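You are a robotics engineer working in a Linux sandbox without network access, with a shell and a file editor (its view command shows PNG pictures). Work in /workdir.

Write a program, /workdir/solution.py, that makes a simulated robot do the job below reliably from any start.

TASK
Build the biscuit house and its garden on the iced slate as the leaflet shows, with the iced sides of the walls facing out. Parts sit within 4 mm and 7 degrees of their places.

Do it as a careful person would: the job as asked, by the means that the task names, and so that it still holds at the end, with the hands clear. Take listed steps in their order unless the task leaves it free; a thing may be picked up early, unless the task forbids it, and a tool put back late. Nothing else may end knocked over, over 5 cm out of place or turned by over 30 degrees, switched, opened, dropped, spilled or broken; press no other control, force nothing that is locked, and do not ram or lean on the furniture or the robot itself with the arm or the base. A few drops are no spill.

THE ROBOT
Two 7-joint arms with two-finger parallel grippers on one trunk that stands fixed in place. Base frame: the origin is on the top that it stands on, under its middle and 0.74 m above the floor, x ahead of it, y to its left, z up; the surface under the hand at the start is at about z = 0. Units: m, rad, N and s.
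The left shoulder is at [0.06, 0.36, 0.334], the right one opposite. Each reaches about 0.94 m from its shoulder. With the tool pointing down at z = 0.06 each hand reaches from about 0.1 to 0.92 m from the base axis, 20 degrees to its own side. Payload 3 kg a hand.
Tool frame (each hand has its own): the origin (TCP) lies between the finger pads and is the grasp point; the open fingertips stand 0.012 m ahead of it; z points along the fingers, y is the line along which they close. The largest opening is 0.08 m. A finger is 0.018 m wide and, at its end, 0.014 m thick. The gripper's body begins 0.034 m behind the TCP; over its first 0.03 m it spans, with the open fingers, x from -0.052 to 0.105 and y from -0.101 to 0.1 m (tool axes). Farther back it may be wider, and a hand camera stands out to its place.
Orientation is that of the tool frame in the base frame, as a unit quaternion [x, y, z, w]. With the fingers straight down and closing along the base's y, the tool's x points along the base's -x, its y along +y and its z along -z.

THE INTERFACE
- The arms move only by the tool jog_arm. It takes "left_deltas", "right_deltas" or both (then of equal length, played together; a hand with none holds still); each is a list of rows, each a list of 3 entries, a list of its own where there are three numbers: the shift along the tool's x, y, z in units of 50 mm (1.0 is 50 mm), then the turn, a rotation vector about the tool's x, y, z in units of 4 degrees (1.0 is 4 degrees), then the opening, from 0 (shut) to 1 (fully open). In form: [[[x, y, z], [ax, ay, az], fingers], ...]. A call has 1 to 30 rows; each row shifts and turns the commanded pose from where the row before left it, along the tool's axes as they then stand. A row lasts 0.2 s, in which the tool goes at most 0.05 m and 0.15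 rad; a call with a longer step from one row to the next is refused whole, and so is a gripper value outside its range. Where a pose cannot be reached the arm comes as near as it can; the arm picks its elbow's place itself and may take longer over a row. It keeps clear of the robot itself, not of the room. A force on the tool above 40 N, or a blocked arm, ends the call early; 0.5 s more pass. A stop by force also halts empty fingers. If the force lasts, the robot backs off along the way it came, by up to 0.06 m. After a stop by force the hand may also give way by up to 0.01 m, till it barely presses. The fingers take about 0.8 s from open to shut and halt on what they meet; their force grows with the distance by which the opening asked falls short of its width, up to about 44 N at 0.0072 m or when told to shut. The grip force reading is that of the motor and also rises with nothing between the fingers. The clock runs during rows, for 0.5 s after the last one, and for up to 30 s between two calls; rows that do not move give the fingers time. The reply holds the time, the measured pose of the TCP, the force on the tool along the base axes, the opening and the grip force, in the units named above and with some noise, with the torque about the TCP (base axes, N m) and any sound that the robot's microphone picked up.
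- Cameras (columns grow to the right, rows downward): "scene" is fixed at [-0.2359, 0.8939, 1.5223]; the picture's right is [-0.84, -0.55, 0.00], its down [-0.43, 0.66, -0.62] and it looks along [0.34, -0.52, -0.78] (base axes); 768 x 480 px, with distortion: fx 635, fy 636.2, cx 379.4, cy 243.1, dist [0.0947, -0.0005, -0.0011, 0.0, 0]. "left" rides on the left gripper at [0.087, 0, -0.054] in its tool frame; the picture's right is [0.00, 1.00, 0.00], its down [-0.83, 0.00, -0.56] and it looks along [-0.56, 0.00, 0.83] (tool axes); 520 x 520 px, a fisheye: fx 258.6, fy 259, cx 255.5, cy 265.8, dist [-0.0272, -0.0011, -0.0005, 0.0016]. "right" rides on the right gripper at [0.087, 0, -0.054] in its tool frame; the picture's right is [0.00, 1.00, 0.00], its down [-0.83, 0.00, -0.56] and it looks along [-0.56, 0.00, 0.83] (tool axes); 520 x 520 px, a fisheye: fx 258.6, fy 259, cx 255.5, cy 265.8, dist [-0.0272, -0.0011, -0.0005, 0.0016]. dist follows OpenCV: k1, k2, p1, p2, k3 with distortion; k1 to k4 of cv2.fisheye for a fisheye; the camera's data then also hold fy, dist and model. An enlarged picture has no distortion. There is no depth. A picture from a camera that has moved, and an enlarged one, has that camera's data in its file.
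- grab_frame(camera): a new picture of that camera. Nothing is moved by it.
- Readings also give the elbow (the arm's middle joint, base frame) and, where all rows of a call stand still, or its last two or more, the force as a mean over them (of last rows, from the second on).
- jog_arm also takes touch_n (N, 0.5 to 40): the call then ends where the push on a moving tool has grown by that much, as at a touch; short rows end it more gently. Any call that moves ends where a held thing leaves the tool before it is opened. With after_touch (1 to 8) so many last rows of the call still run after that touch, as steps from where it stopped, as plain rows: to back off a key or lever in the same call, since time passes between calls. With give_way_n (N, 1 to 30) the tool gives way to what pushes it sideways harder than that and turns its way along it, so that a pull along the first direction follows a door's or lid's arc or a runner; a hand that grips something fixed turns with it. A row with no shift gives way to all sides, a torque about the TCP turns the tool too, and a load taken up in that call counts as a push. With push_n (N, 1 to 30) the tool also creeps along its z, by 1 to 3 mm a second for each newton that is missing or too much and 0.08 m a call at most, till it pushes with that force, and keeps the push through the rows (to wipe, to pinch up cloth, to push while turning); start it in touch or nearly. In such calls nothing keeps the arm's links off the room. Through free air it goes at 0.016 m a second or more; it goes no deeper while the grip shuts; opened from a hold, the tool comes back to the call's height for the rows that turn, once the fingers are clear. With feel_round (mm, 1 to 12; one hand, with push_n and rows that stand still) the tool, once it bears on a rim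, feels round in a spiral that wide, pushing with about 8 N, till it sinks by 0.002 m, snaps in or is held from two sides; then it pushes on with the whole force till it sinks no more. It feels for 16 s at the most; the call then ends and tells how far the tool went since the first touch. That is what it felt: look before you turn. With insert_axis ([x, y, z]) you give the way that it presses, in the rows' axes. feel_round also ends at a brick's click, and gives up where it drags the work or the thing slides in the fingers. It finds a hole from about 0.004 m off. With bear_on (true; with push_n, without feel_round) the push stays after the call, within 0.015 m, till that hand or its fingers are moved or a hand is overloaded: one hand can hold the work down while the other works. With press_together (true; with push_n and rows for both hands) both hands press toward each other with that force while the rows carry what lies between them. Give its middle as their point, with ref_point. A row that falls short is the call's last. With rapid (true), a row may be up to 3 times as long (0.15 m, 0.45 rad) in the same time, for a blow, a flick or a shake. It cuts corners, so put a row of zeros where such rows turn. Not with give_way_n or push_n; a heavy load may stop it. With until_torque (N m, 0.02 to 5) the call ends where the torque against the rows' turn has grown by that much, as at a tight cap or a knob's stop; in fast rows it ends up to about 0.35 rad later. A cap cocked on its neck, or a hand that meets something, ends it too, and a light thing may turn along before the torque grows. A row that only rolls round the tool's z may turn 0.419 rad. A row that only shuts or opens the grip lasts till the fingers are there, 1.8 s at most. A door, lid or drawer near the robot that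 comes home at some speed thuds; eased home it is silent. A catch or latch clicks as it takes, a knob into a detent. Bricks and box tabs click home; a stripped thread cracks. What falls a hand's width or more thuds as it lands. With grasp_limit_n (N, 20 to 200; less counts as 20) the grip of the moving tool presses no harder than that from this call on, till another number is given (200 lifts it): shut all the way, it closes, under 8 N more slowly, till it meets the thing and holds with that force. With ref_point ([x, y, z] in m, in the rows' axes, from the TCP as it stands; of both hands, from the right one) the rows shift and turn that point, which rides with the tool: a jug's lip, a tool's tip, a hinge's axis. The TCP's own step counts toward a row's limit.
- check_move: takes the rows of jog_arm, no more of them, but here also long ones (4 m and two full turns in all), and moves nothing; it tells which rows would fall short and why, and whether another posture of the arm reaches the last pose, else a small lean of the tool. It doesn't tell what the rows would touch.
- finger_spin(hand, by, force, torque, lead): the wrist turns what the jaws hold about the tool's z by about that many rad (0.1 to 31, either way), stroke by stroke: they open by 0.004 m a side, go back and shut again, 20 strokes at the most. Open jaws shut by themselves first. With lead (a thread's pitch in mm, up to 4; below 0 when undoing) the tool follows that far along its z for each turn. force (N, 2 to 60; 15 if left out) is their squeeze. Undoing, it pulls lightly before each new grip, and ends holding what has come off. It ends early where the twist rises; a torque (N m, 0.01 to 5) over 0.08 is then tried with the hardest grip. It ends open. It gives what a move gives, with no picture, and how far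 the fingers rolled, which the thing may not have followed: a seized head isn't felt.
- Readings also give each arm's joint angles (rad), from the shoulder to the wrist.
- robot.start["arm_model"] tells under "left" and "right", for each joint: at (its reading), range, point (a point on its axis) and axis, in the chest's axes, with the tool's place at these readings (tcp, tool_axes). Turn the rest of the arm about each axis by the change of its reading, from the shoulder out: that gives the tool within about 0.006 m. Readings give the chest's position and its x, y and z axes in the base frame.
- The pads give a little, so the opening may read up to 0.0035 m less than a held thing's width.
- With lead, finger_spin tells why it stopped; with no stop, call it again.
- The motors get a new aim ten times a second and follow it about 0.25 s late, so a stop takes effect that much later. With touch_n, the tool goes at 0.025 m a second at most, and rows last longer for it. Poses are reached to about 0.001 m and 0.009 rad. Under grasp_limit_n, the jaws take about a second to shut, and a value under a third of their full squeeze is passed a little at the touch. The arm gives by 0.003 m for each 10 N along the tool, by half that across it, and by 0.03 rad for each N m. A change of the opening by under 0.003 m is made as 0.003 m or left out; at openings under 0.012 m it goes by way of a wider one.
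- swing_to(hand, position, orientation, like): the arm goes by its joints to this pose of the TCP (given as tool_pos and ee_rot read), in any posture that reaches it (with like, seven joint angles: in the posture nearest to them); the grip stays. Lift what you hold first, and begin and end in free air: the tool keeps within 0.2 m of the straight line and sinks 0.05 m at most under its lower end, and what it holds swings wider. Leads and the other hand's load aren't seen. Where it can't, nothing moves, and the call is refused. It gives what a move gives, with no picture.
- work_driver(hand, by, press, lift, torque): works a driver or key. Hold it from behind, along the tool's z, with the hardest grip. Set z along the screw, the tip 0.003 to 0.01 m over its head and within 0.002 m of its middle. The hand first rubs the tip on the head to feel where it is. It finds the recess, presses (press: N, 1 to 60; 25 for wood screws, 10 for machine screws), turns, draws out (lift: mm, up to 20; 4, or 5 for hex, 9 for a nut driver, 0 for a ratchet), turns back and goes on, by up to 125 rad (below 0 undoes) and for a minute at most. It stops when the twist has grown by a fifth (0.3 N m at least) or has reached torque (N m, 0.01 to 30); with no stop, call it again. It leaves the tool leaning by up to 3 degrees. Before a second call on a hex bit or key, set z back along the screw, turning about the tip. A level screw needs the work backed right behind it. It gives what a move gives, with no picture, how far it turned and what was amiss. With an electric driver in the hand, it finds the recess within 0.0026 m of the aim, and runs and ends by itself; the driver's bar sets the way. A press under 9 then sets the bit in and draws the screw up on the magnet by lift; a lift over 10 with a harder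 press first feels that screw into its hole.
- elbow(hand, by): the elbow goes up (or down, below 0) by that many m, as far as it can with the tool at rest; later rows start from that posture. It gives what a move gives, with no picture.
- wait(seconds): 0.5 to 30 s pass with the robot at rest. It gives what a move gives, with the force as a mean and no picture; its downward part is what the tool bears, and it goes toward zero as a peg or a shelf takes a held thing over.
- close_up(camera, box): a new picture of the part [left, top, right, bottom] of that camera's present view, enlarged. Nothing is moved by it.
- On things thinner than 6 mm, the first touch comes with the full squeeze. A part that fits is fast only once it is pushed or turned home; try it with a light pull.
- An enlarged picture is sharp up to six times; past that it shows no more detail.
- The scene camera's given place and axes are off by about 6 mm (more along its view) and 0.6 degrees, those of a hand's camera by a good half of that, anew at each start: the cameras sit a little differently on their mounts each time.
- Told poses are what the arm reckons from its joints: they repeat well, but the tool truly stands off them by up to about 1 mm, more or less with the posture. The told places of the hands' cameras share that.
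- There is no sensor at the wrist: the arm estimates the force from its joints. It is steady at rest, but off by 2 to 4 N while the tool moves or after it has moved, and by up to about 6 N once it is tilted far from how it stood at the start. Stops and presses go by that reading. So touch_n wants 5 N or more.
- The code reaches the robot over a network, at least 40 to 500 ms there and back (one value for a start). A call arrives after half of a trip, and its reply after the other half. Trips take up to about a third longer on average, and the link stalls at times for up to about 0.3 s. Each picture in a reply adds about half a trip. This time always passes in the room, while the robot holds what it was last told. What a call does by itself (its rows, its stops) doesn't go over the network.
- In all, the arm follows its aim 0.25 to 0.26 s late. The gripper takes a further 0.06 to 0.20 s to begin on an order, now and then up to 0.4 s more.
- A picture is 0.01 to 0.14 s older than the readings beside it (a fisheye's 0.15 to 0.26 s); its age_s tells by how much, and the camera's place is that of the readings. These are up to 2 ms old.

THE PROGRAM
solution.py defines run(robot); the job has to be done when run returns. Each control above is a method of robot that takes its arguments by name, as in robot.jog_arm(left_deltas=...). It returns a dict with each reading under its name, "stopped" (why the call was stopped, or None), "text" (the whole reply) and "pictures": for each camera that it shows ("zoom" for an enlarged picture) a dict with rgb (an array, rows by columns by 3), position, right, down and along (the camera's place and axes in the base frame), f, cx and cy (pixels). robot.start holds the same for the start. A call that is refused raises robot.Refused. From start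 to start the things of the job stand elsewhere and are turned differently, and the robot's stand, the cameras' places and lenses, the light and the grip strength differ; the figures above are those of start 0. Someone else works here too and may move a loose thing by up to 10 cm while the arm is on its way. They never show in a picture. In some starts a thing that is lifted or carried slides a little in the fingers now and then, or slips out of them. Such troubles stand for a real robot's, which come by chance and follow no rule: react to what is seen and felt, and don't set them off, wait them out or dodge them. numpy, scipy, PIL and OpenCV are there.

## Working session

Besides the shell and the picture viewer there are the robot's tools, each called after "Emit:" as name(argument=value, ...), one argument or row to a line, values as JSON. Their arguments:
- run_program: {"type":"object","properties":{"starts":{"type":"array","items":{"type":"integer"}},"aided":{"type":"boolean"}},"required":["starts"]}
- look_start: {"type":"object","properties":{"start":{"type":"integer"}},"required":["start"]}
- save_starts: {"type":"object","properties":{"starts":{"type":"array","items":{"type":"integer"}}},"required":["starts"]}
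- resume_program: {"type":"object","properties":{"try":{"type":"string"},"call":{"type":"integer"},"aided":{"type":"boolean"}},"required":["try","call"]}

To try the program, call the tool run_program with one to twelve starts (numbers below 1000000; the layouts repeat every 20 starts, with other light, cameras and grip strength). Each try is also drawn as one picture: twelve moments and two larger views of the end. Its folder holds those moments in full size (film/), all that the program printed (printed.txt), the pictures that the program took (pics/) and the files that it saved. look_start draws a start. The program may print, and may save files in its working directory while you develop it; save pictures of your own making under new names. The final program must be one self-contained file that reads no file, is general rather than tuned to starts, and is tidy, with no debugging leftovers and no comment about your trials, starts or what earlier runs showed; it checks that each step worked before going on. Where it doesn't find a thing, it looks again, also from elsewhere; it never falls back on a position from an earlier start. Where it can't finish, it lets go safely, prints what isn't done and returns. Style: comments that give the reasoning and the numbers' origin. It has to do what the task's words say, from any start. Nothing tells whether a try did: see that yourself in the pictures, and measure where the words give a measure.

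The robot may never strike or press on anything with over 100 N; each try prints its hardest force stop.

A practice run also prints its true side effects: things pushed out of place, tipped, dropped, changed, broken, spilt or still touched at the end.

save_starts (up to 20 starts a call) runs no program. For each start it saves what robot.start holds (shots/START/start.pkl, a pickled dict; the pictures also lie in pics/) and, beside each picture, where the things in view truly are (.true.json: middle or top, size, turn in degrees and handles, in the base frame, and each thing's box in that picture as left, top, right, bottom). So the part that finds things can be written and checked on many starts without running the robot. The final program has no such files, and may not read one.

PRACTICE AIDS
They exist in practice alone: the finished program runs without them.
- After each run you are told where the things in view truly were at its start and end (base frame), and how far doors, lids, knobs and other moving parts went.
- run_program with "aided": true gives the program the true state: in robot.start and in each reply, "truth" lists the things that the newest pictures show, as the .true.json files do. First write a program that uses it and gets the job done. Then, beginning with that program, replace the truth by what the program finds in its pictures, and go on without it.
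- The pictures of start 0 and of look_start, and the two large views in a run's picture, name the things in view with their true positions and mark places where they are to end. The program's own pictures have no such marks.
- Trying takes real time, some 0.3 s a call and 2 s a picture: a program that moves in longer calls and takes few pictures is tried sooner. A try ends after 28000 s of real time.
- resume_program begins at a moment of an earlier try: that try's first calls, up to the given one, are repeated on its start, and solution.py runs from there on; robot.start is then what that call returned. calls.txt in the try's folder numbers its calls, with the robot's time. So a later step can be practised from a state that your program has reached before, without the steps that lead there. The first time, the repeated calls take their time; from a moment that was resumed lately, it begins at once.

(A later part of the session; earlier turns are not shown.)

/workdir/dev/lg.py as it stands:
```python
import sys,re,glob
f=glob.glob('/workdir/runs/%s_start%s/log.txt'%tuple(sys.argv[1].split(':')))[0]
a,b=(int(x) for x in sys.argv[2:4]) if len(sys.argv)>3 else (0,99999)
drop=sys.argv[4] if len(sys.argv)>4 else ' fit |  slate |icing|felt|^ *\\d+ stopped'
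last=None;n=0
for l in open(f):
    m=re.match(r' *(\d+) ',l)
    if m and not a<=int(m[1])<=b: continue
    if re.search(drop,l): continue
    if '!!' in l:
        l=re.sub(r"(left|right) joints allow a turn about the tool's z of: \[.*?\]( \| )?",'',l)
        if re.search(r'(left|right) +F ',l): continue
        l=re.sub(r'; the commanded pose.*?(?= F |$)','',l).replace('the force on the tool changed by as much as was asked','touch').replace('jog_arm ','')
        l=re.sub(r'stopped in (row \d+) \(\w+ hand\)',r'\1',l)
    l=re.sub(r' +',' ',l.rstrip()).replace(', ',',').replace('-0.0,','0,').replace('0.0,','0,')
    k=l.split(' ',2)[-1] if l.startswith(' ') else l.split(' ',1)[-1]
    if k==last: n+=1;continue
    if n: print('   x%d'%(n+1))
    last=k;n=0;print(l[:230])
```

```bash
cd /workdir; D=' fit |  slate |icing|felt|^ *\d+ stopped|calibrated|cwd|no route'; python dev/lg.py 015:10 340 440 "$D" | head -60; python dev/lg.py 015:4 340 402 "$D|held" | head -20
```

```text
 342 confirm roof 0.72 1.0 [0.5 -0.3 1.6 -0.2 -0.8 0.2]
 345 grip 0.0166 0.018 [0.3 -0.3 -0.2 0.0 -0.2 -0.1]
 355 refused it found no way there; nothing moved
 357 watcher True [272.8 -99.6 280.2 0.0 0.0 0.0]
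 360 held [(341,0.99),(324,0.88),(206,0.64)] [1.5,-1.7,0.1,0,0.2,-0.2,-0.2,-0.6,3.4,-0.1,-0.4,0.5]
 361 !! right right hand out of reach,approached as far as the arm can: row 3 (row 3: the arm would meet the other arm; short by 0.025 m and 0.0 rad) F [0.1,-0.5,-1.2] gap 0.0164
 362 !! right right hand out of reach,approached as far as the arm can: row 1 (row 1: the arm would meet the other arm; short by 0.003 m and 0.0 rad) F [0,-0.4,-1.1] gap 0.0164
 364 held [(313,0.99),(321,0.87),(206,0.94)] [1.9,-1.3,0.7,0,0,-0.1,-0.3,0.1,0,-0.4,0.4,-0.1]
 365 !! right right hand out of reach,approached as far as the arm can: row 1 (row 1: the arm would meet the other arm; short by 0.004 m and 0.0 rad) F [0,-0.5,-1.1] gap 0.0164
 367 held [(320,0.99),(321,0.87),(206,0.93)] [1.9,-1.3,0.7,0,0,-0.1,0,0,0,0,-0.1,0.0]
 368 !! right right hand out of reach,approached as far as the arm can: row 1 (row 1: the arm would meet the other arm; short by 0.004 m and 0.0 rad) F [0.1,-0.5,-1.1] gap 0.0164
 370 held [(320,0.99),(321,0.88),(206,0.94)] [1.8,-1.4,0.7,0,0,-0.1,0,0,0,0,0.1,0.0]
 371 !! right right hand out of reach,approached as far as the arm can: row 1 (row 1: the arm would meet the other arm; short by 0.004 m and 0.0 rad) F [0.1,-0.6,-1.1] gap 0.0164
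 372 !! right right hand out of reach,approached as far as the arm can: row 1 (row 1: the arm would meet the other arm; short by 0.004 m and 0.0 rad) F [0.1,-0.5,-1.2] gap 0.0164
 373 !! right right hand out of reach,approached as far as the arm can: row 1 (row 1: the arm would meet the other arm; short by 0.004 m and 0.0 rad) F [0.1,-0.5,-1.1] gap 0.0164
 374 !! right right hand out of reach,approached as far as the arm can: row 1 (row 1: the arm would meet the other arm; short by 0.004 m and 0.0 rad) F [0.1,-0.4,-1.1] gap 0.0164
 379 held [(319,0.98),(322,0.93),(206,0.94)] [1.8,-1.4,0.8,0,0,-0.1,0.4,0,-0.2,-0.1,0.1,0.1]
 379 seated roof [-36.2 -2.7 68.6 0.1 -0.5 -0.3]
 380 !! right right hand out of reach,approached as far as the arm can: row 1 (row 1: the arm would meet the other arm; short by 0.004 m and 0.0 rad) F [0.6,-1.1,0.1] gap 0.0164
 381 !! right right hand out of reach,approached as far as the arm can: row 1 (row 1: the arm would meet the other arm; short by 0.004 m and 0.0 rad) F [0.6,-1.2,0.4] gap 0.0164
 383 held [(318,0.98),(322,0.93),(206,0.92)] [1.8,-1.4,0.9,0,0,-0.1,0,0,0,0,0,-0.0]
 384 !! right right hand out of reach,approached as far as the arm can: row 1 (row 1: the arm would meet the other arm; short by 0.004 m and 0.0 rad) F [0.7,-1.1,0.3] gap 0.0164
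 386 held [(318,0.99),(322,0.94),(206,0.91)] [1.8,-1.4,0.8,0,0,-0.1,0,0,0,0,0.1,0.0]
 387 !! right right hand out of reach,approached as far as the arm can: row 1 (row 1: the arm would meet the other arm; short by 0.004 m and 0.0 rad) F [0.7,-1.1,0.2] gap 0.0164
 389 held [(318,0.99),(322,0.94),(206,0.84)] [1.8,-1.4,0.8,0,0,-0.1,0.1,0,0,0,0,-0.0]
 390 !! right right hand out of reach,approached as far as the arm can: row 1 (row 1: the arm would meet the other arm; short by 0.004 m and 0.0 rad) F [0.6,-1.0,0.2] gap 0.0164
 391 !! right right hand out of reach,approached as far as the arm can: row 1 (row 1: the arm would meet the other arm; short by 0.004 m and 0.0 rad) F [0.6,-1.1,0.2] gap 0.0164
 392 !! right right hand out of reach,approached as far as the arm can: row 1 (row 1: the arm would meet the other arm; short by 0.004 m and 0.0 rad) F [0.7,-1.2,0.3] gap 0.0164
 393 !! right right hand out of reach,approached as far as the arm can: row 1 (row 1: the arm would meet the other arm; short by 0.004 m and 0.0 rad) F [0.6,-1.1,0.2] gap 0.0164
 398 held [(318,0.99),(322,0.94),(206,0.89)] [1.7,-1.4,0.9,0,0,-0.1,-0.1,0,0,0,0.1,0.0]
 398 seated roof [-36.2 -2.8 68.5 0.1 -0.7 -0.2]
 399 !! right right hand out of reach,approached as far as the arm can: row 1 (row 1: the arm would meet the other arm; short by 0.004 m and 0.0 rad) F [0.7,-1.0,0.2] gap 0.0164
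 400 !! right right hand out of reach,approached as far as the arm can: row 1 (row 1: the arm would meet the other arm; short by 0.004 m and 0.0 rad) F [0.6,-1.0,0.1] gap 0.0164
 402 held [(318,0.99),(322,0.94),(206,0.81)] [1.8,-1.4,0.8,0.1,0,-0.1,0.1,0,0,0,0,0.0]
 403 !! right right hand out of reach,approached as far as the arm can: row 1 (row 1: the arm would meet the other arm; short by 0.004 m and 0.0 rad) F [0.5,-1.1,0.2] gap 0.0164
 405 held [(318,0.99),(322,0.94),(206,0.82)] [1.9,-1.4,0.8,0.1,0,-0.1,-0.2,0,0.1,0,0,-0.0]
 406 !! right right hand out of reach,approached as far as the arm can: row 1 (row 1: the arm would meet the other arm; short by 0.004 m and 0.0 rad) F [0.7,-1.1,0.1] gap 0.0164
 408 held [(318,0.99),(322,0.93),(206,0.95)] [1.7,-1.4,0.8,0,0,-0.1,0.1,0,0,0,0,-0.0]
 409 !! right right hand out of reach,approached as far as the arm can: row 1 (row 1: the arm would meet the other arm; short by 0.004 m and 0.0 rad) F [0.6,-1.1,0.0] gap 0.0164
 410 !! right right hand out of reach,approached as far as the arm can: row 1 (row 1: the arm would meet the other arm; short by 0.004 m and 0.0 rad) F [0.5,-1.1,0.1] gap 0.0164
 411 !! right right hand out of reach,approached as far as the arm can: row 1 (row 1: the arm would meet the other arm; short by 0.004 m and 0.0 rad) F [0.6,-1.2,0.0] gap 0.0164
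 412 !! right right hand out of reach,approached as far as the arm can: row 1 (row 1: the arm would meet the other arm; short by 0.004 m and 0.0 rad) F [0.6,-1.1,0.1] gap 0.0164
 417 held [(316,0.98),(321,0.94),(206,0.82)] [1.8,-1.2,0.5,0.1,0,-0.1,-0.2,0,0,0,0.3,0.0]
 417 seated roof [-35.2 -2.5 68.9 0.3 -0.7 -0.2]
 418 !! right right hand out of reach,approached as far as the arm can: row 2 (row 2: the arm would meet the other arm; short by 0.004 m and 0.0 rad) F [0.6,-1.3,-0.4] gap 0.0164
 419 !! right right hand out of reach,approached as far as the arm can: row 1 (row 1: the arm would meet the other arm; short by 0.004 m and 0.0 rad) F [0.6,-1.4,-0.4] gap 0.0164
 421 held [(317,0.99),(321,0.94),(206,0.8)] [1.7,-1.4,0.8,0.1,0,-0.1,0.2,0.1,0.1,0.1,-0.3,0.0]
 422 !! right right hand out of reach,approached as far as the arm can: row 1 (row 1: the arm would meet the other arm; short by 0.004 m and 0.0 rad) F [0.7,-1.4,-0.3] gap 0.0164
 424 held [(317,0.99),(322,0.93),(206,0.9)] [1.7,-1.4,0.8,0,-0.1,-0.1,0,0,-0.1,0,0,-0.0]
 425 !! right right hand out of reach,approached as far as the arm can: row 1 (row 1: the arm would meet the other arm; short by 0.004 m and 0.0 rad) F [0.6,-1.3,-0.3] gap 0.0164
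 427 held [(317,0.99),(322,0.93),(206,0.78)] [1.7,-1.3,0.8,0.1,0,-0.1,0,0,0,0.1,0,0.0]
 428 !! right right hand out of reach,approached as far as the arm can: row 1 (row 1: the arm would meet the other arm; short by 0.003 m and 0.0 rad) F [0.6,-1.3,-0.4] gap 0.0164
 429 !! right right hand out of reach,approached as far as the arm can: row 1 (row 1: the arm would meet the other arm; short by 0.004 m and 0.0 rad) F [0.7,-1.3,-0.4] gap 0.0164
 430 !! right right hand out of reach,approached as far as the arm can: row 1 (row 1: the arm would meet the other arm; short by 0.004 m and 0.0 rad) F [0.6,-1.4,-0.4] gap 0.0164
 431 !! right right hand out of reach,approached as far as the arm can: row 1 (row 1: the arm would meet the other arm; short by 0.004 m and 0.0 rad) F [0.8,-1.4,-0.4] gap 0.0164
 436 held [(317,0.99),(322,0.93),(206,0.82)] [1.7,-1.4,0.7,0.1,0,-0.1,0,0,0,0,0,0.0]
 436 seated roof [-34.5 -2.7 67.8 0.4 -0.5 -0.2]
 437 !! right right hand out of reach,approached as far as the arm can: row 1 (row 1: the arm would meet the other arm; short by 0.004 m and 0.0 rad) F [0.7,-1.5,-0.4] gap 0.0164
 437 TROUBLE the roof does not go into its place
 344 grip 0.0165 0.018 [-0.1 -0.5 0.5 0.1 -0.1 0.1]
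 351 watcher True [222.4 -186.8 280.0 0.0 0.0 0.0]
 365 seated roof [-0.1 -0.6 -0.6 -0.1 0.7 -0.0]
 370 remeasure roof 0.82 [0.4 0.8 -0.0 0.1 -0.1 -0.1]
 370 JUDGE roof [-0.3 -0.3 -0.6 -1.0 -0.0 179.9] [0.0008 0.011 ] True
 395 remeasure round window gable 0.78 [-0.1 0.1 -0.0 0.2 -0.3 0.3]
 395 JUDGE round window gable [0.5 -1.0 -1.1 -0.0 -0.5 0.3] [0.0014 0.0103] True
 395 remeasure door gable 0.77 [0.2 -0.1 0.0 -0.2 0.2 -0.1]
 395 JUDGE door gable [-0.2 -0.6 -0.8 0.0 0.2 -0.3] [0.001 0.007] True
 395 remeasure wall 0.79 [-0.0 0.0 -0.0 0.2 0.2 -0.2]
 395 JUDGE wall [-1.8 -0.5 -0.3 -0.7 0.2 -0.2] [0.0018 0.0128] True
 395 remeasure wall 1.0 [0.4 -0.8 0.0 -0.1 -0.1 -0.3]
 395 JUDGE wall [2.0 -1.9 -0.4 -1.2 -0.2 -0.2] [0.0023 0.0219] True
 395 remeasure roof 0.86 [-0.1 -1.0 0.1 0.5 -1.1 -0.0]
 395 JUDGE roof [0.4 1.2 0.4 -0.3 -0.1 179.9] [0.0013 0.0036] True
 395 remeasure roof 0.78 [-0.1 -1.0 1.1 0.3 -1.4 0.1]
 395 JUDGE roof [-0.2 0.8 0.5 -1.2 -0.4 -180.0] [0.0009 0.0144] True
 395 == FILL wafer roll clock 674.5 real 1758
 395 PLAN wafer roll right 3.0 [-1.2 0.0 17.9 177.3 -0.0 31.3]
 401 TROUBLE the way to the wafer roll is blocked
```

```bash
cd /workdir && wc -l src/*.py dev/*.py && cat src/a_head.py src/b_shapes.py
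```

```text
    98 src/a_head.py
   313 src/b_shapes.py
    99 src/c_kin.py
   142 src/d_view.py
   131 src/e_arm.py
   208 src/f_slate.py
   344 src/g_parts.py
   178 src/h_paths.py
   105 src/i_grasps.py
   282 src/j_looking.py
   299 src/k_building.py
    79 dev/base.py
    16 dev/e1.py
    36 dev/e2.py
    23 dev/e3.py
    26 dev/e4.py
    48 dev/e5.py
    29 dev/e6.py
    35 dev/e7.py
    12 dev/e8.py
     4 dev/ed.py
    64 dev/hooks.py
    33 dev/kin.py
    19 dev/lg.py
   142 dev/lib.py
    17 dev/mont.py
    13 dev/skip.py
  1968 dev/sol011.py
     9 dev/t1.py
    13 dev/t10.py
    14 dev/t11.py
    30 dev/t12.py
     7 dev/t13.py
    14 dev/t14.py
    32 dev/t15.py
    19 dev/t16.py
     9 dev/t17.py
    54 dev/t2.py
    14 dev/t20.py
    24 dev/t21.py
    19 dev/t22.py
    10 dev/t23.py
    30 dev/t24.py
    18 dev/t25.py
    15 dev/t3.py
    16 dev/t30.py
     9 dev/t31.py
    19 dev/t32.py
    11 dev/t33.py
    18 dev/t34.py
    18 dev/t35.py
     8 dev/t36.py
     9 dev/t37.py
    15 dev/t38.py
    16 dev/t4.py
    10 dev/t5.py
    35 dev/t6.py
    76 dev/vis.py
  5354 total
"""Builds the biscuit house and its garden on the iced slate, in the leaflet's order.

The hand cameras are first calibrated on the slate. Every part is then found by its colour,
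measured by fitting its outline, taken with a grasp that suits both its rack and its place,
measured again in the fingers together with the slate, and lowered under a force guard.
Lengths are in m, angles in rad, poses are 4x4 matrices in the base frame.
"""
import functools
import itertools
import math
from math import pi, radians

import cv2
import numpy as np
from numpy.linalg import inv, norm
from scipy.ndimage import maximum_filter1d
from scipy.optimize import least_squares
from scipy.spatial.transform import Rotation

HANDS = ("left", "right")
OTHER = {"left": "right", "right": "left"}
X, Y, Z = np.eye(3)


class Trouble(Exception):
    """A step did not work; the caller looks again and retries, or gives the part up."""


def note(*words):
    pass


keep = show = note


# ---------------------------------------------------------------- poses

def shift(x=0.0, y=0.0, z=0.0):
    T = np.eye(4)
    T[:3, 3] = x, y, z
    return T


def turn(rotvec):
    T = np.eye(4)
    T[:3, :3] = Rotation.from_rotvec(rotvec).as_matrix()
    return T


def planar(x, y, z, yaw=0.0):
    return shift(x, y, z) @ turn(yaw * Z)


def raised(pose, height):
    return shift(z=height) @ pose


def apply(T, points):
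    return np.asarray(points, float) @ T[:3, :3].T + T[:3, 3]


def rotvec_of(T):
    return Rotation.from_matrix(T[:3, :3]).as_rotvec()


def yaw_of(T):
    return math.atan2(T[1, 0], T[0, 0])


def unit(v):
    return v / (norm(v, axis=-1, keepdims=True) + 1e-12)


def tool_down(heading, lean=0.0):
    """Fingers down, the camera looking along `heading`; a lean above 0 tips the wrist that way."""
    return turn(heading * Z) @ turn((pi + lean) * Y)


def nudge(six):
    """The pose for a shift (first three numbers) and a rotation vector (last three)."""
    return shift(*six[:3]) @ turn(six[3:])


def blend(A, B, share):
    """The pose that lies so far on the straight way from A to B."""
    T = A @ turn(share * rotvec_of(inv(A) @ B))
    T[:3, 3] += share * (B[:3, 3] - A[:3, 3])
    return T


def apart(A, B):
    """Distance and angle between two poses."""
    return norm(A[:3, 3] - B[:3, 3]), norm(rotvec_of(inv(A) @ B))


def is_within(errors, limits):
    return all(error < limit for error, limit in zip(errors, limits))


# ---------------------------------------------------------------- solids, for clearance and sight

class Solids:
    """Boxes and upright cylinders: a pose, half sizes and a flag for round ones each."""

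    def __init__(self, poses=(), halves=(), rounds=()):
        self.poses = np.reshape(poses, (-1, 4, 4))
        self.halves = np.reshape(halves, (-1, 3))
        self.rounds = np.array(rounds, bool)

    def __add__(self, other):
        return Solids(np.r_[self.poses, other.poses], np.r_[self.halves, other.halves],
                      np.r_[self.rounds, other.rounds])

    def at(self, T):
        return Solids(T @ self.poses, self.halves, self.rounds)

    def only(self, keep):
        return Solids(self.poses[keep], self.halves[keep], self.rounds[keep])

    def near(self, point, reach):
        return self.only(self.distances(point[None])[:, 0] < reach)

    def beyond(self, point, reach):
        return self.only(self.distances(point[None])[:, 0] >= reach)

    def _local(self, points):
        return (points - self.poses[:, None, :3, 3]) @ self.poses[:, :3, :3]

    def distances(self, points):
        """Signed distance of every point (columns) from every solid (rows)."""
        local = np.abs(self._local(points))
        local[self.rounds, :, 0] = np.hypot(local[self.rounds, :, 0], local[self.rounds, :, 1])
        local[self.rounds, :, 1] = 0
        over = local - self.halves[:, None]
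        x, y, z = over[..., 0], over[..., 1], over[..., 2]
        out = np.sqrt(np.maximum(x, 0) ** 2 + np.maximum(y, 0) ** 2 + np.maximum(z, 0) ** 2)
        return out + np.minimum(np.maximum(np.maximum(x, y), z), 0)

    def distance(self, points):
        flat = np.reshape(points, (-1, 3))
        return self.distances(flat).min(0, initial=1.0).reshape(np.shape(points)[:-1])

    def hide(self, eye, points, grow=0.001):
        """Which points are hidden from the eye (slab test; the last 2 mm of a ray don't count)."""
        start = self._local(eye[None])
        step = self._local(points - 0.002 * unit(points - eye)) - start + 1e-12
        half = self.halves[:, None] + grow
        a, b = (-half - start) / step, (half - start) / step
        enter, leave = np.minimum(a, b).max(2), np.maximum(a, b).min(2)
        return ((enter < leave) & (enter < 1) & (leave > 0)).any(0)

    def skin(self, spacing):
        """Points all over the solids' faces."""
        out = []
        for T, half, is_round in zip(self.poses, self.halves, self.rounds):
            axes = [np.linspace(-1, 1, int(2 * h / spacing) + 2) for h in half]
            grid = np.stack(np.meshgrid(*axes), -1).reshape(-1, 3)
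            grid = grid[np.abs(grid).max(1) > 0.999]
            if is_round:
                grid[:, :2] /= np.maximum(norm(grid[:, :2], axis=1, keepdims=True), 1)
            out.append(apply(T, grid * half))
        return np.concatenate(out)


def box(x, y, z, is_round=False):
    """A box from its ranges; a single number r stands for -r to r."""
    spans = np.array([(-s, s) if np.isscalar(s) else sorted(s) for s in (x, y, z)], float)
    return Solids([shift(*spans.mean(1))], [np.diff(spans)[:, 0] / 2], [is_round])


def post(radius, z):
    return box(radius, radius, z, True)


def union(solids):
    return sum(solids, Solids())


# The hand in its tool frame, measured on one hand with the other's camera. It lies within the
# robot's data (body from 0.034 behind the TCP, x -0.052 to 0.105, y +-0.101).
PALM = box(0.024, 0.101, (-0.034, -0.055)) + box(0.031, 0.102, (-0.055, -0.100))
HAND_BODY = union([
    PALM,
    box((-0.053, -0.024), 0.019, (-0.042, -0.084)),                             # box on its back
    box((0.074, 0.110), 0.016, (-0.046, -0.084)),                               # camera
    box((0.030, 0.075), 0.010, (-0.066, -0.100)),                               # camera stalk
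    box(0.046, 0.095, (-0.100, -0.150))])                                       # flange
PAD_MIDDLE, PAD_END = 0.0035, 0.012     # the pads run from -0.005 to 0.012 along the tool
MAX_GAP = 0.08


def fingers(gap):
    """Both fingers: a pad 16 mm thick, then a shank that slants outwards."""
    steps = [(0.009, 0.0, 0.016, (-0.005, PAD_END)), (0.010, 0.008, 0.022, (-0.014, -0.005)),
             (0.011, 0.011, 0.027, (-0.034, -0.014))]
    return union(box(x, (side * (gap / 2 + a), side * (gap / 2 + b)), z)
                 for side in (1, -1) for x, a, b, z in steps)


BODY_SKIN = HAND_BODY.skin(0.009)
COARSE_BODY_SKIN = HAND_BODY.skin(0.035)


# ---------------------------------------------------------------- the parts

class Mesh:
    """Lofts (stacks of anticlockwise rings) with points along their edges, to predict outlines."""

    def __init__(self, lofts, spacing=0.002):
        self.faces = []
        for rings in map(np.array, lofts):
            self.faces += [rings[0][::-1], rings[-1]]
            for low, high in zip(rings, rings[1:]):
                self.faces += [np.array([low[i - 1], low[i], high[i], high[i - 1]])
                               for i in range(len(low))]
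        edges = {}
        for face in self.faces:
            normal = unit(np.cross(face, np.roll(face, -1, 0)).sum(0))
            for a, b in zip(face, np.roll(face, -1, 0)):
                edges.setdefault(tuple(sorted([tuple(a), tuple(b)])), []).append(normal)
        rows = []
        for (a, b), normals in edges.items():
            a, b = np.array(a), np.array(b)
            n = max(1, round(norm(b - a) / spacing))
            rows += [[a + (b - a) * (i + 0.5) / n, unit(b - a), *normals] for i in range(n)]
        self.points, self.tangents, self.normals_a, self.normals_b = np.swapaxes(rows, 0, 1)


def lathe(profile, section=(1.0,) * 24):
    """Rings for (radius, height) pairs; `section` scales the radius round the circle."""
    angles = np.arange(len(section)) * 2 * pi / len(section)
    ring = np.c_[np.cos(angles) * section, np.sin(angles) * section, 0 * angles]
    return [r * ring + z * Z for r, z in profile]


def slab(right_half, thickness):
    """An upright biscuit from the right half of its outline (x, z)."""
    outline = list(right_half) + [(-x, z) for x, z in reversed(right_half) if x > 0]
    return [[(x, y, z) for x, z in outline] for y in (thickness / 2, -thickness / 2)]


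class Kind:
    """What is known of one sort of part. Its frame has the origin under its middle and z up;
    the icing of a wall or gable is on its -y side.

    grips: (heading, point between the pads, width there, cost). turns: the angles about its z that
    leave it looking the same. leans: those of the tool, in degrees, that suit it. rack: what holds
    it on its board, so high above that as `rest` says; a part without one may lie about anywhere.
    """

    def __init__(self, name, colours, lofts, solids, grips, turns, leans, rack=None, rest=0.0):
        self.name, self.colours, self.mesh, self.solids = name, colours, Mesh(lofts), solids
        self.grips, self.turns, self.leans = grips, turns, np.radians(leans)
        self.is_loose, self.is_round = rack is None, len(turns) > 6
        self.rack, self.rest = rack or Solids(), rest
        self.skin = solids.skin(0.012)
        self.middle = (self.mesh.points.max(0) + self.mesh.points.min(0)) / 2
        self.radius = norm(self.mesh.points - self.middle, axis=1).max()
        # It is looked for near its top, where neighbours hide least of it.
        self.slice = 0.008 if self.is_loose else 0.8 * self.mesh.points[:, 2].max()


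def around(n):
    return np.arange(n) * 2 * pi / n


def grips(headings, height, width, x=0.0, cost=0.0):
    return [(h, np.array([x, 0.0, height]), width, cost + 10 * abs(x)) for h in headings]


def rails(half_length):
    return box(half_length, 0.009, (0, 0.008))


# All sizes below were read off close-ups from several sides, to about 0.3 mm.
ROOF_PITCH = radians(35)
GABLE_OUTLINE = [(0.050, 0), (0.050, 0.036), (0.065, 0.0445), (0.0695, 0.051), (0.0655, 0.0545),
                 (0.0605, 0.048), (0.003, 0.088)]
GABLE_SOLIDS = union([box(0.050, 0.003, (0, 0.055)), box(0.0695, 0.003, (0.040, 0.0545))] + [
    box((0, side * 0.069), 0.003, (-0.030, 0)).at(shift(z=0.089) @ turn(side * ROOF_PITCH * Y))
    for side in (1, -1)])
FENCE_OUTLINE = [(0.025, 0)] + [(0.025 - 0.00625 * i, 0.032 if i % 2 else 0.027) for i in range(5)]
STAR_SECTION = (1.0, 0.925, 0.832, 0.795, 0.832, 0.925) * 6     # every 10 degrees, a point on +x
STAR_THICKNESS = 0.011
TIP_SECTION = (1.0, 0.88) * 8
ALONG_X = turn(pi / 2 * Y)
WIDE_LEANS, SMALL_LEANS = range(-30, 60, 10), range(-30, 40, 10)


def gable(name):
    return Kind(name, "biscuit", [slab(GABLE_OUTLINE, 0.006)], GABLE_SOLIDS,
                grips(around(2), 0.078, 0.006), [0.0], SMALL_LEANS, rails(0.03))


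def star(name, radius):
    # It is best taken across two valleys, where flat pads centre it; else it may turn in the grip.
    askew = [a for i, a in enumerate(around(24)) if i % 4]
    return Kind(name, "green", [lathe([(radius, 0), (radius, STAR_THICKNESS)], STAR_SECTION)],
                post(0.92 * radius, (0, STAR_THICKNESS)),
                grips(around(6), 0.0105, 1.73 * radius) + grips(askew, 0.0105, 1.97 * radius, cost=2.0),
                around(6), WIDE_LEANS)


DOOR_GABLE, WINDOW_GABLE = gable("door gable"), gable("round window gable")
WALL = Kind("wall", "biscuit", [slab([(0.046, 0), (0.046, 0.052)], 0.006)], box(0.046, 0.003, (0, 0.052)),
            grips(around(2), 0.046, 0.006), [0.0], SMALL_LEANS, rails(0.03))
ROOF = Kind("roof", "chocolate",
            [[[(0.035, -0.065, z), (0.035, 0.065, z), (-0.035, 0.065, z), (-0.035, -0.065, z)]
              for z in (0, 0.006)]],
            box(0.035, 0.065, (0, 0.006)) + post(0.009, (0.006, 0.026)),
            grips(around(8), 0.017, 0.018), around(2), (-30, -15, 0, 15, 30),
            box(0.035, 0.065, (-0.008, 0)), rest=0.008)
# Points and tangents of the four scalloped lines of icing on a roof, which show better than its edges.
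ROOF_PIPING = np.swapaxes([[(side * (x + 0.004 * math.sin(a % pi)), 0.02 * a / pi, 0.0065),
                            unit(np.array([side * 0.004 * math.cos(a % pi), 0.02 / pi, 0]))]
                           for side in (1, -1) for x in (0.016, 0.028) for a in np.arange(-23.5, 24) * pi / 8], 0, 1)
ROLL = Kind("wafer roll", "wafer",
            [[apply(shift(z=0.007) @ ALONG_X, r) for r in lathe([(0.007, -0.06), (0.007, 0.06)])]],
            post(0.007, (-0.06, 0.06)).at(shift(z=0.007) @ ALONG_X),
            [g for x in (0, -0.015, 0.015) for g in grips(around(2), 0.012, 0.014, x)], around(2), WIDE_LEANS,
            union(box(0.004, 0.013, (-0.007, 0.005)).at(shift(x)) for x in (-0.04, 0.04)), rest=0.007)
STICK = Kind("chocolate stick", "chocolate", [lathe([(0.004, 0), (0.004, 0.071), (0.003, 0.072)])],
             post(0.004, (0, 0.072)), grips(around(12), 0.058, 0.008), around(12), SMALL_LEANS,
             post(0.011, (0, 0.015)))
STARS = [star("large star", 0.0285), star("medium star", 0.0235), star("small star", 0.0185),
         star("tiny star", 0.0135)]
TIP = Kind("meringue tip", "meringue",
           [lathe([(0.0103, 0), (0.0103, 0.016)], TIP_SECTION), lathe([(0.0095, 0.0161), (0.001, 0.033)])],
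           post(0.010, (0, 0.020)) + post(0.006, (0.020, 0.033)),
           grips(around(16), 0.0105, 0.020), around(16), WIDE_LEANS)
SNOWMAN = Kind("snowman", "sugar red chocolate",
               [lathe([(0.0135, 0), (0.0135, 0.018), (0.011, 0.023), (0.010, 0.026), (0.010, 0.0365),
                       (0.0078, 0.040), (0.007, 0.0401), (0.006, 0.048)])],
               post(0.0135, (0, 0.024)) + post(0.010, (0.024, 0.040)) + post(0.007, (0.040, 0.048)),
               grips(around(12), 0.035, 0.020), around(12), WIDE_LEANS)
# A fence is taken by its ends: across its faces the palm would reach over the roof.
FENCE = Kind("fence", "wafer", [slab(FENCE_OUTLINE, 0.006)], box(0.025, 0.003, (0, 0.032)),
             grips((pi / 2, -pi / 2), 0.0235, 0.050), around(2), range(-35, 40, 5), rails(0.018))

# The slate's frame: origin under its middle, x along its long side, the fences on its -y side.
SLATE_HALF, SLATE_TOP = (0.130, 0.100), 0.012
ICING_HALF, ICING_TOP = (0.125, 0.095), 0.015
SEAT = 0.016        # the floor of the grooves and sockets
HOUSE, FLOOR_HALF, RAIL_TOP = (-0.042, 0.026), (0.0428, 0.0463), 0.025
SOCKET, SOCKET_TOP, SOCKET_BORE = (0.090, 0.030), 0.028, 0.00435
RING, RING_TOP = (0.085, -0.062), 0.021
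FENCE_SLOTS, FENCE_SLOT_HALF, FENCE_RAIL_TOP = [(-0.088, -0.080), (0.004, -0.080)], (0.0253, 0.0032), 0.023
SLATE_SOLIDS = union([box(*SLATE_HALF, (0, ICING_TOP)),
                      box(0.056, 0.059, (ICING_TOP, RAIL_TOP)).at(shift(*HOUSE)),
                      post(0.011, (ICING_TOP, SOCKET_TOP)).at(shift(*SOCKET)),
                      post(0.019, (ICING_TOP, RING_TOP)).at(shift(*RING))]
                     + [box(0.031, 0.009, (ICING_TOP, FENCE_RAIL_TOP)).at(shift(*s)) for s in FENCE_SLOTS])
BOARD_HALF, BOARD_TOP = (0.140, 0.130), 0.010


HOVER = 0.012       # a held part is measured so far above the mouth of its place
STICK_TOP = SEAT + 0.072


class Place:
    """Where a part belongs on the slate, and its way there: it is measured at the first pose,
    lined up 3 mm over the mouth, which lies `depth` above its seat, and let go `drop` above that."""

    def __init__(self, kind, pose, depth, drop=0.0):
        self.kind, self.pose, self.part = kind, pose, None
        self.way = [raised(pose, height) for height in (depth + HOVER, depth + 0.003, drop)]
        self.is_slot = abs(pose[2, 3] - SEAT) < 1e-6
        self.is_in_tree = math.dist(pose[:2, 3], SOCKET) < 1e-6
        self.failures = []      # the arms and grasps with which it could not be filled
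        self.mendings = 0


def wall_place(house, side):
    # A wall has only 0.5 mm of play between the gables, whose edges are 60 mm high there. So it
    # goes down between them askew, which leaves 3 mm, and is straightened over its groove.
    place = Place(WALL, house @ planar(side * 0.0466, 0, 0, side * pi / 2), RAIL_TOP - SEAT)
    askew = house @ planar(side * 0.028, 0, 0, side * pi / 2 + radians(23))
    place.way[:1] = [raised(askew, 0.095), raised(askew, 0.020)]
    return place


def roof_place(house, side):
    # A roof's lower edge rests in the corner of the gables' hooks, which are 8 mm high. It comes
    # down 3 mm uphill of them, and is let go 1 mm from them and 1 mm above the gables.
    slope = house @ shift(side * 0.0605, 0, 0.048) @ turn(side * ROOF_PITCH * Y)
    place = Place(ROOF, slope @ shift(-side * 0.035), 0)
    place.way = [place.pose @ shift(-side * uphill, 0, above)
                 for uphill, above in ((0.003, 0.018), (0.003, 0.004), (0.001, 0.001))]
    return place


def tree_place(kind, level):
    # The palm, 48 mm above a held star's underside, must stay 4 mm over the stick's top:
    # the lowest stars slide down the rest by themselves.
    seat = SOCKET_TOP + level * STAR_THICKNESS
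    return Place(kind, shift(*SOCKET, seat), STICK_TOP - seat, max(0.0007, STICK_TOP - 0.044 - seat))


def leaflet():
    """The places in the order of the leaflet's steps 2 to 10 (step 1 is the slate itself)."""
    house, groove = shift(*HOUSE, SEAT), RAIL_TOP - SEAT
    return [[Place(WINDOW_GABLE, house @ planar(0, 0.0501, 0, pi), groove),
             Place(DOOR_GABLE, house @ planar(0, -0.0501, 0), groove)],
            [wall_place(house, side) for side in (1, -1)],
            [roof_place(house, side) for side in (1, -1)],
            # The roll lies in the notch between the roofs; the fingertips must stay above them.
            [Place(ROLL, house @ planar(0, 0, 0.0888, pi / 2), 0.005, 0.0025)],
            [Place(STICK, shift(*SOCKET, SEAT), SOCKET_TOP - SEAT)],
            *([tree_place(kind, level)] for level, kind in enumerate(STARS + [TIP])),
            [Place(FENCE, shift(*slot, SEAT), FENCE_RAIL_TOP - SEAT) for slot in FENCE_SLOTS]
            + [Place(SNOWMAN, shift(*RING, SEAT), RING_TOP - SEAT)]]
```

```bash
cd /workdir && cat src/c_kin.py src/d_view.py
```

```text
# ---------------------------------------------------------------- the arms' kinematics

# Link vectors with all joints at zero, from robot.start["arm_model"]; the left arm counts its
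# joints 1, 3, 5 and 7 the other way round.
UPPER_ARM, FOREARM, WRIST = np.array([[0.0825, 0, 0.316], [-0.0825, 0, 0.384], [-0.088, 0, 0.207]])
SENSE = {"left": np.array([-1, 1, -1, 1, -1, 1, -1.0]), "right": np.ones(7)}
# Spheres round the links: (frame, x, y, z, radius). Frames: 0 base, 1 shoulder, 2 upper arm,
# 3 elbow, 4 forearm (from the wrist), 5 wrist.
LINK_SPHERES = np.array([
    (0, 0, 0, -0.28, 0.085), (0, -0.07, 0, -0.28, 0.08), (0, 0, 0, -0.18, 0.065), (0, 0, 0, -0.09, 0.072),
    (1, 0, 0.07, 0, 0.06), (1, 0, -0.07, 0, 0.06),
    (2, 0, 0, 0.09, 0.07), (2, 0, 0, 0.17, 0.063), (2, 0.02, 0, 0.25, 0.065),
    (3, 0, 0.055, 0, 0.058), (3, 0, -0.055, 0, 0.058),
    (4, 0, 0, -0.29, 0.062), (4, 0, 0, -0.21, 0.062), (4, 0, 0.035, -0.11, 0.06), (4, 0, -0.035, -0.11, 0.06),
    (4, 0, 0.07, 0, 0.055), (4, 0, -0.07, 0, 0.055),
    (5, 0, 0, 0, 0.056), (5, -0.088, 0, -0.02, 0.052), (5, -0.088, 0, 0.05, 0.048)])
RADII = LINK_SPHERES[:, 4]
TRUNK_LINKS, FOREARM_LINKS, WRIST_LINKS, MOVING_LINKS = slice(0, 9), slice(11, 13), slice(15, 20), slice(6, 20)
# The robot's camera mast between the arms: its clamp, its pole and its head.
MAST = union([box((-0.06, 0.08), 0.05, (0, 0.11)), post(0.03, (0, 0.9)).at(shift(-0.015)),
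              box(0.12, 0.12, (0.82, 1.1))])


def spin(axis, angles):
    return Rotation.from_rotvec(np.reshape(angles, (-1, 1)) * axis).as_matrix()


class Kinematics:
    def __init__(self, hand, start):
        model = start["arm_model"][hand]
        self.sense = SENSE[hand]
        self.low, self.high = np.transpose(model["range"])
        self.shoulder = np.add(model["point"][0], start["chest position"])

    def forward(self, joints):
        """Tool poses and the centres of the link spheres, for one posture in each row."""
        q = (np.atleast_2d(joints) * self.sense).T
        R1 = spin(Z, q[0])
        R3 = R1 @ spin(Y, q[1]) @ spin(Z, q[2])
        R4 = R3 @ spin(Y, q[3])
        R5 = R4 @ spin(Z, q[4])
        R6 = R5 @ spin(Y, q[5])
        elbow = self.shoulder + R3 @ UPPER_ARM
        wrist = elbow + R4 @ FOREARM
        tools = np.tile(np.eye(4), (len(R1), 1, 1))
        tools[:, :3, :3], tools[:, :3, 3] = R6 @ spin(Z, q[6]), wrist + R6 @ WRIST
        frames = [(spin(Z, 0 * q[0]), self.shoulder), (R1, self.shoulder), (R3, self.shoulder),
                  (R3, elbow), (R5, wrist), (R6, wrist)]
        spheres = [frames[int(s[0])][0] @ s[1:4] + frames[int(s[0])][1] for s in LINK_SPHERES]
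        return tools, np.stack(spheres, 1)

    def postures(self, T, steps=140):
        """All postures that reach T. With joint 7 sampled, the other six follow in closed form:
        the wrist's distance gives joint 4, its direction in the hand 5 and 6, the rest 1 to 3."""
        q7 = np.linspace(self.low[6], self.high[6], steps) * self.sense[6]
        R6 = T[:3, :3] @ spin(Z, -q7)
        wrist = T[:3, 3] - R6 @ WRIST - self.shoulder
        cosine = ((wrist ** 2).sum(1) - UPPER_ARM @ UPPER_ARM - FOREARM @ FOREARM) \
            / (2 * norm(UPPER_ARM) * norm(FOREARM))
        q4 = np.arccos(np.clip(cosine, -1, 1)) + math.atan2(UPPER_ARM[0], UPPER_ARM[2]) \
            - math.atan2(FOREARM[0], FOREARM[2])
        in_forearm = -(UPPER_ARM @ spin(Y, q4) + FOREARM)
        in_hand = -np.einsum("ni,nij->nj", wrist, R6)
        sine = -in_hand[:, 1] / in_forearm[:, 0]
        solvable = (np.abs(cosine) < 1) & (np.abs(sine) < 1)
        first = np.arcsin(np.clip(sine, -1, 1))
        found = []
        for q5 in (first, np.copysign(pi, first) - first):
            q6 = np.arctan2(in_forearm[:, 0] * np.cos(q5), in_forearm[:, 2]) \
                - np.arctan2(in_hand[:, 0], in_hand[:, 2])
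            q6 = (q6 + pi / 2) % (2 * pi) - pi / 2
            R3 = R6 @ spin(Y, -q6) @ spin(Z, -q5) @ spin(Y, -q4)
            for s in (1, -1):
                found.append(np.stack([np.arctan2(s * R3[:, 1, 2], s * R3[:, 0, 2]),
                                       s * np.arccos(np.clip(R3[:, 2, 2], -1, 1)),
                                       np.arctan2(s * R3[:, 2, 1], -s * R3[:, 2, 0]),
                                       q4, q5, q6, q7], 1)[solvable])
        found = np.concatenate(found) * self.sense
        return found[self.slack(found) > 0]

    def slack(self, joints):
        """How far each posture is from the nearest joint stop."""
        return np.minimum(joints - self.low, self.high - joints).min(-1)

    def self_clearance(self, tools, spheres):
        """How far hand and wrist stay from the same arm's column, upper arm and forearm."""
        skin = COARSE_BODY_SKIN @ np.swapaxes(tools[:, :3, :3], 1, 2) + tools[:, None, :3, 3]
        return np.min([gap_between(skin, 0.0, spheres[:, TRUNK_LINKS], RADII[TRUNK_LINKS]),
                       gap_between(skin, 0.0, spheres[:, FOREARM_LINKS], RADII[FOREARM_LINKS]),
                       gap_between(spheres[:, WRIST_LINKS], RADII[WRIST_LINKS, None],
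                                   spheres[:, TRUNK_LINKS], RADII[TRUNK_LINKS])], 0)


def gap_between(a, radii_a, b, radii_b):
    """The least gap between two sets of spheres, for each posture."""
    square = (a ** 2).sum(-1)[..., None] + (b ** 2).sum(-1)[..., None, :] - 2 * a @ np.swapaxes(b, -1, -2)
    return (np.sqrt(np.maximum(square, 0)) - radii_a - radii_b).min((-1, -2))


# ---------------------------------------------------------------- pictures

IMAGE_CIRCLE = 270      # px; the fisheye's picture is black beyond about 285
FISHEYE_OFFSET = (-0.4, -0.13)      # px; by this much it differs from its own enlargements

# Colours with the icing taken as white: log(R/G), log(G/B) and log(G), then the spread of each.
# They were measured on the parts and the bench under several lights, and hardly differ between those.
COLOURS = {"biscuit": ((0.44, 0.49, -0.8), (0.06, 0.08, 0.5)),
           "wafer": ((0.22, 0.47, -0.4), (0.05, 0.05, 0.4)),
           "chocolate": ((0.28, 0.14, -1.4), (0.085, 0.095, 0.35)),
           "green": ((-0.22, 0.67, -0.7), (0.08, 0.16, 0.6)),
           "meringue": ((0.08, 0.53, -0.4), (0.04, 0.09, 0.5)),
           "sugar": ((0.02, 0.04, -0.3), (0.07, 0.06, 0.45)),
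           "red": ((1.0, -0.02, -1.2), (0.3, 0.12, 0.6)),
           "board": ((0.155, 0.28, -0.5), (0.035, 0.04, 0.5)),
           "table": ((0.24, 0.33, -0.6), (0.035, 0.045, 0.5))}


class Lens:
    """A hand camera's projection: the fisheye, or the plain pinhole of an enlarged picture."""

    def __init__(self, picture):
        self.focal = np.array([picture["f"], picture.get("fy", picture["f"])])
        self.centre = np.array([picture["cx"], picture["cy"]])
        self.size = np.array(picture["rgb"].shape[1::-1])
        self.bend = None
        if picture.get("model") == "fisheye":
            self.bend = np.r_[picture["dist"][::-1], 1]
            self.centre += FISHEYE_OFFSET

    def project(self, local):
        if self.bend is None:
            return self.centre + self.focal * local[..., :2] / np.maximum(local[..., 2:], 1e-3)
        side = norm(local[..., :2], axis=-1, keepdims=True) + 1e-12
        angle = np.arctan2(side, local[..., 2:])
        return self.centre + self.focal * local[..., :2] * angle * np.polyval(self.bend, angle ** 2) / side

    def rays(self, pixels):
        flat = (pixels - self.centre) / self.focal
        if self.bend is None:
            return unit(np.concatenate([flat, np.ones_like(flat[..., :1])], -1))
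        angle = bent = norm(flat, axis=-1, keepdims=True)
        for _ in range(5):
            angle = bent / np.polyval(self.bend, angle ** 2)
        return np.concatenate([unit(flat) * np.sin(angle), np.cos(angle)], -1)

    def covers(self, pixels, margin=2):
        inside = ((pixels > margin) & (pixels < self.size - 1 - margin)).all(-1)
        return inside if self.bend is None else inside & (norm(pixels - self.centre, axis=-1) < IMAGE_CIRCLE)


def camera_pose(picture):
    T = shift(*picture["position"])
    T[:3, :3] = Rotation.from_matrix(np.c_[picture["right"], picture["down"], picture["along"]]).as_matrix()
    return T


def sample(image, pixels):
    """The image at these pixels, interpolated. (OpenCV takes 32767 points a row at most.)"""
    flat = np.float32(pixels).reshape(-1, 2)
    rows = np.resize(flat, (len(flat) // 4096 + 1, 4096, 2))
    values = cv2.remap(image, rows, None, cv2.INTER_LINEAR, borderMode=cv2.BORDER_REPLICATE)
    return values.reshape(-1, *image.shape[2:])[:len(flat)].reshape(pixels.shape[:-1] + image.shape[2:])


class View:
    """A picture with its camera, and the robot's own bodies as they stood when it was taken."""

    def __init__(self, picture, eye, robot_bodies):
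        self.rgb, self.lens, self.eye, self.robot_bodies = picture["rgb"], Lens(picture), eye, robot_bodies
        self.told = camera_pose(picture)
        self.tool = self.told @ inv(eye.mount)

    @property
    def camera(self):
        return self.told @ self.eye.correction

    @property
    def position(self):
        return self.camera[:3, 3]

    def open_pixels(self):
        """1 where the picture shows the room, 0 where the robot is in the way."""
        coarse = np.stack(np.meshgrid(*(np.arange(2.5, n, 6) for n in self.lens.size)), -1)
        rays = self.lens.rays(coarse.reshape(-1, 2)) @ self.camera[:3, :3].T
        ends = self.position + rays * np.minimum(1, self.position[2] / np.maximum(-rays[:, 2:], 1e-3))
        hidden = self.robot_bodies.hide(self.position, ends, 0.002).reshape(coarse.shape[:2])
        return np.float32(np.kron(~hidden, np.ones((6, 6))))

    def colour_odds(self):
        """For each colour, how likely each pixel is to be of it rather than of any other."""
        smooth = cv2.GaussianBlur(np.float32(self.rgb), (0, 0), 0.7)
        r, g, b = cv2.split(np.log((smooth + 2) / self.eye.white))
        tints = cv2.merge([r - g, g - b, g])
        burnt = smooth[..., [0, 1, 1]] > 249       # there the true numbers may be any amount higher
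        density = {}
        for name, (mean, spread) in COLOURS.items():
            off = (tints - np.float32(mean)) / np.float32(spread)
            off[burnt & (off < 0)] *= 0.3
            density[name] = np.exp(-0.5 * np.einsum("ijk,ijk->ij", off, off)) / np.float32(np.prod(spread))
        total = sum(density.values()) + 15      # the rest: a colour that is none of these
        yellow = density["wafer"] + density["meringue"]
        for name in ("wafer", "meringue"):      # only their red tells these two apart
            density[name] = np.where(burnt[..., 0], yellow, density[name])
        return {name: np.uint8(255 * d / total) for name, d in density.items()}

    def likeness(self, colours):
        return sum(np.float32(self.colour_odds[name]) for name in colours.split()) / 255

    def project(self, points):
        camera = self.camera
        return self.lens.project((points - camera[:3, 3]) @ camera[:3, :3])

    def is_open(self, pixels):
        return self.lens.covers(pixels) & (sample(self.open_pixels, pixels) > 0.5)

    def pixel_size(self, point):
        """What one pixel measures at that point."""
        return norm(point - self.position) / self.lens.focal[0]

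    def sees(self, points, solids=Solids()):
        return self.lens.covers(self.project(points)) & ~(self.robot_bodies + solids).hide(self.position, points)


class Eye:
    """A hand camera: where it is said to sit on the tool, and what calibration adds to that."""

    def __init__(self, picture, tool):
        self.lens, self.mount = Lens(picture), inv(tool) @ camera_pose(picture)
        self.correction = np.eye(4)
        self.white = np.ones(3, np.float32)

    def box_round(self, points, tool):
        """The square of the fisheye's picture that holds these points; 90 px is the sharpest."""
        pixels = self.lens.project(apply(inv(tool @ self.mount @ self.correction), points))
        low, high = pixels.min(0), pixels.max(0)
        half = np.clip((high - low).max() / 2 + 4, 45, self.lens.size.min() / 2)
        middle = np.clip((low + high) / 2, half, self.lens.size - half)
        return [int(v) for v in np.r_[middle - half, middle + half]]
```

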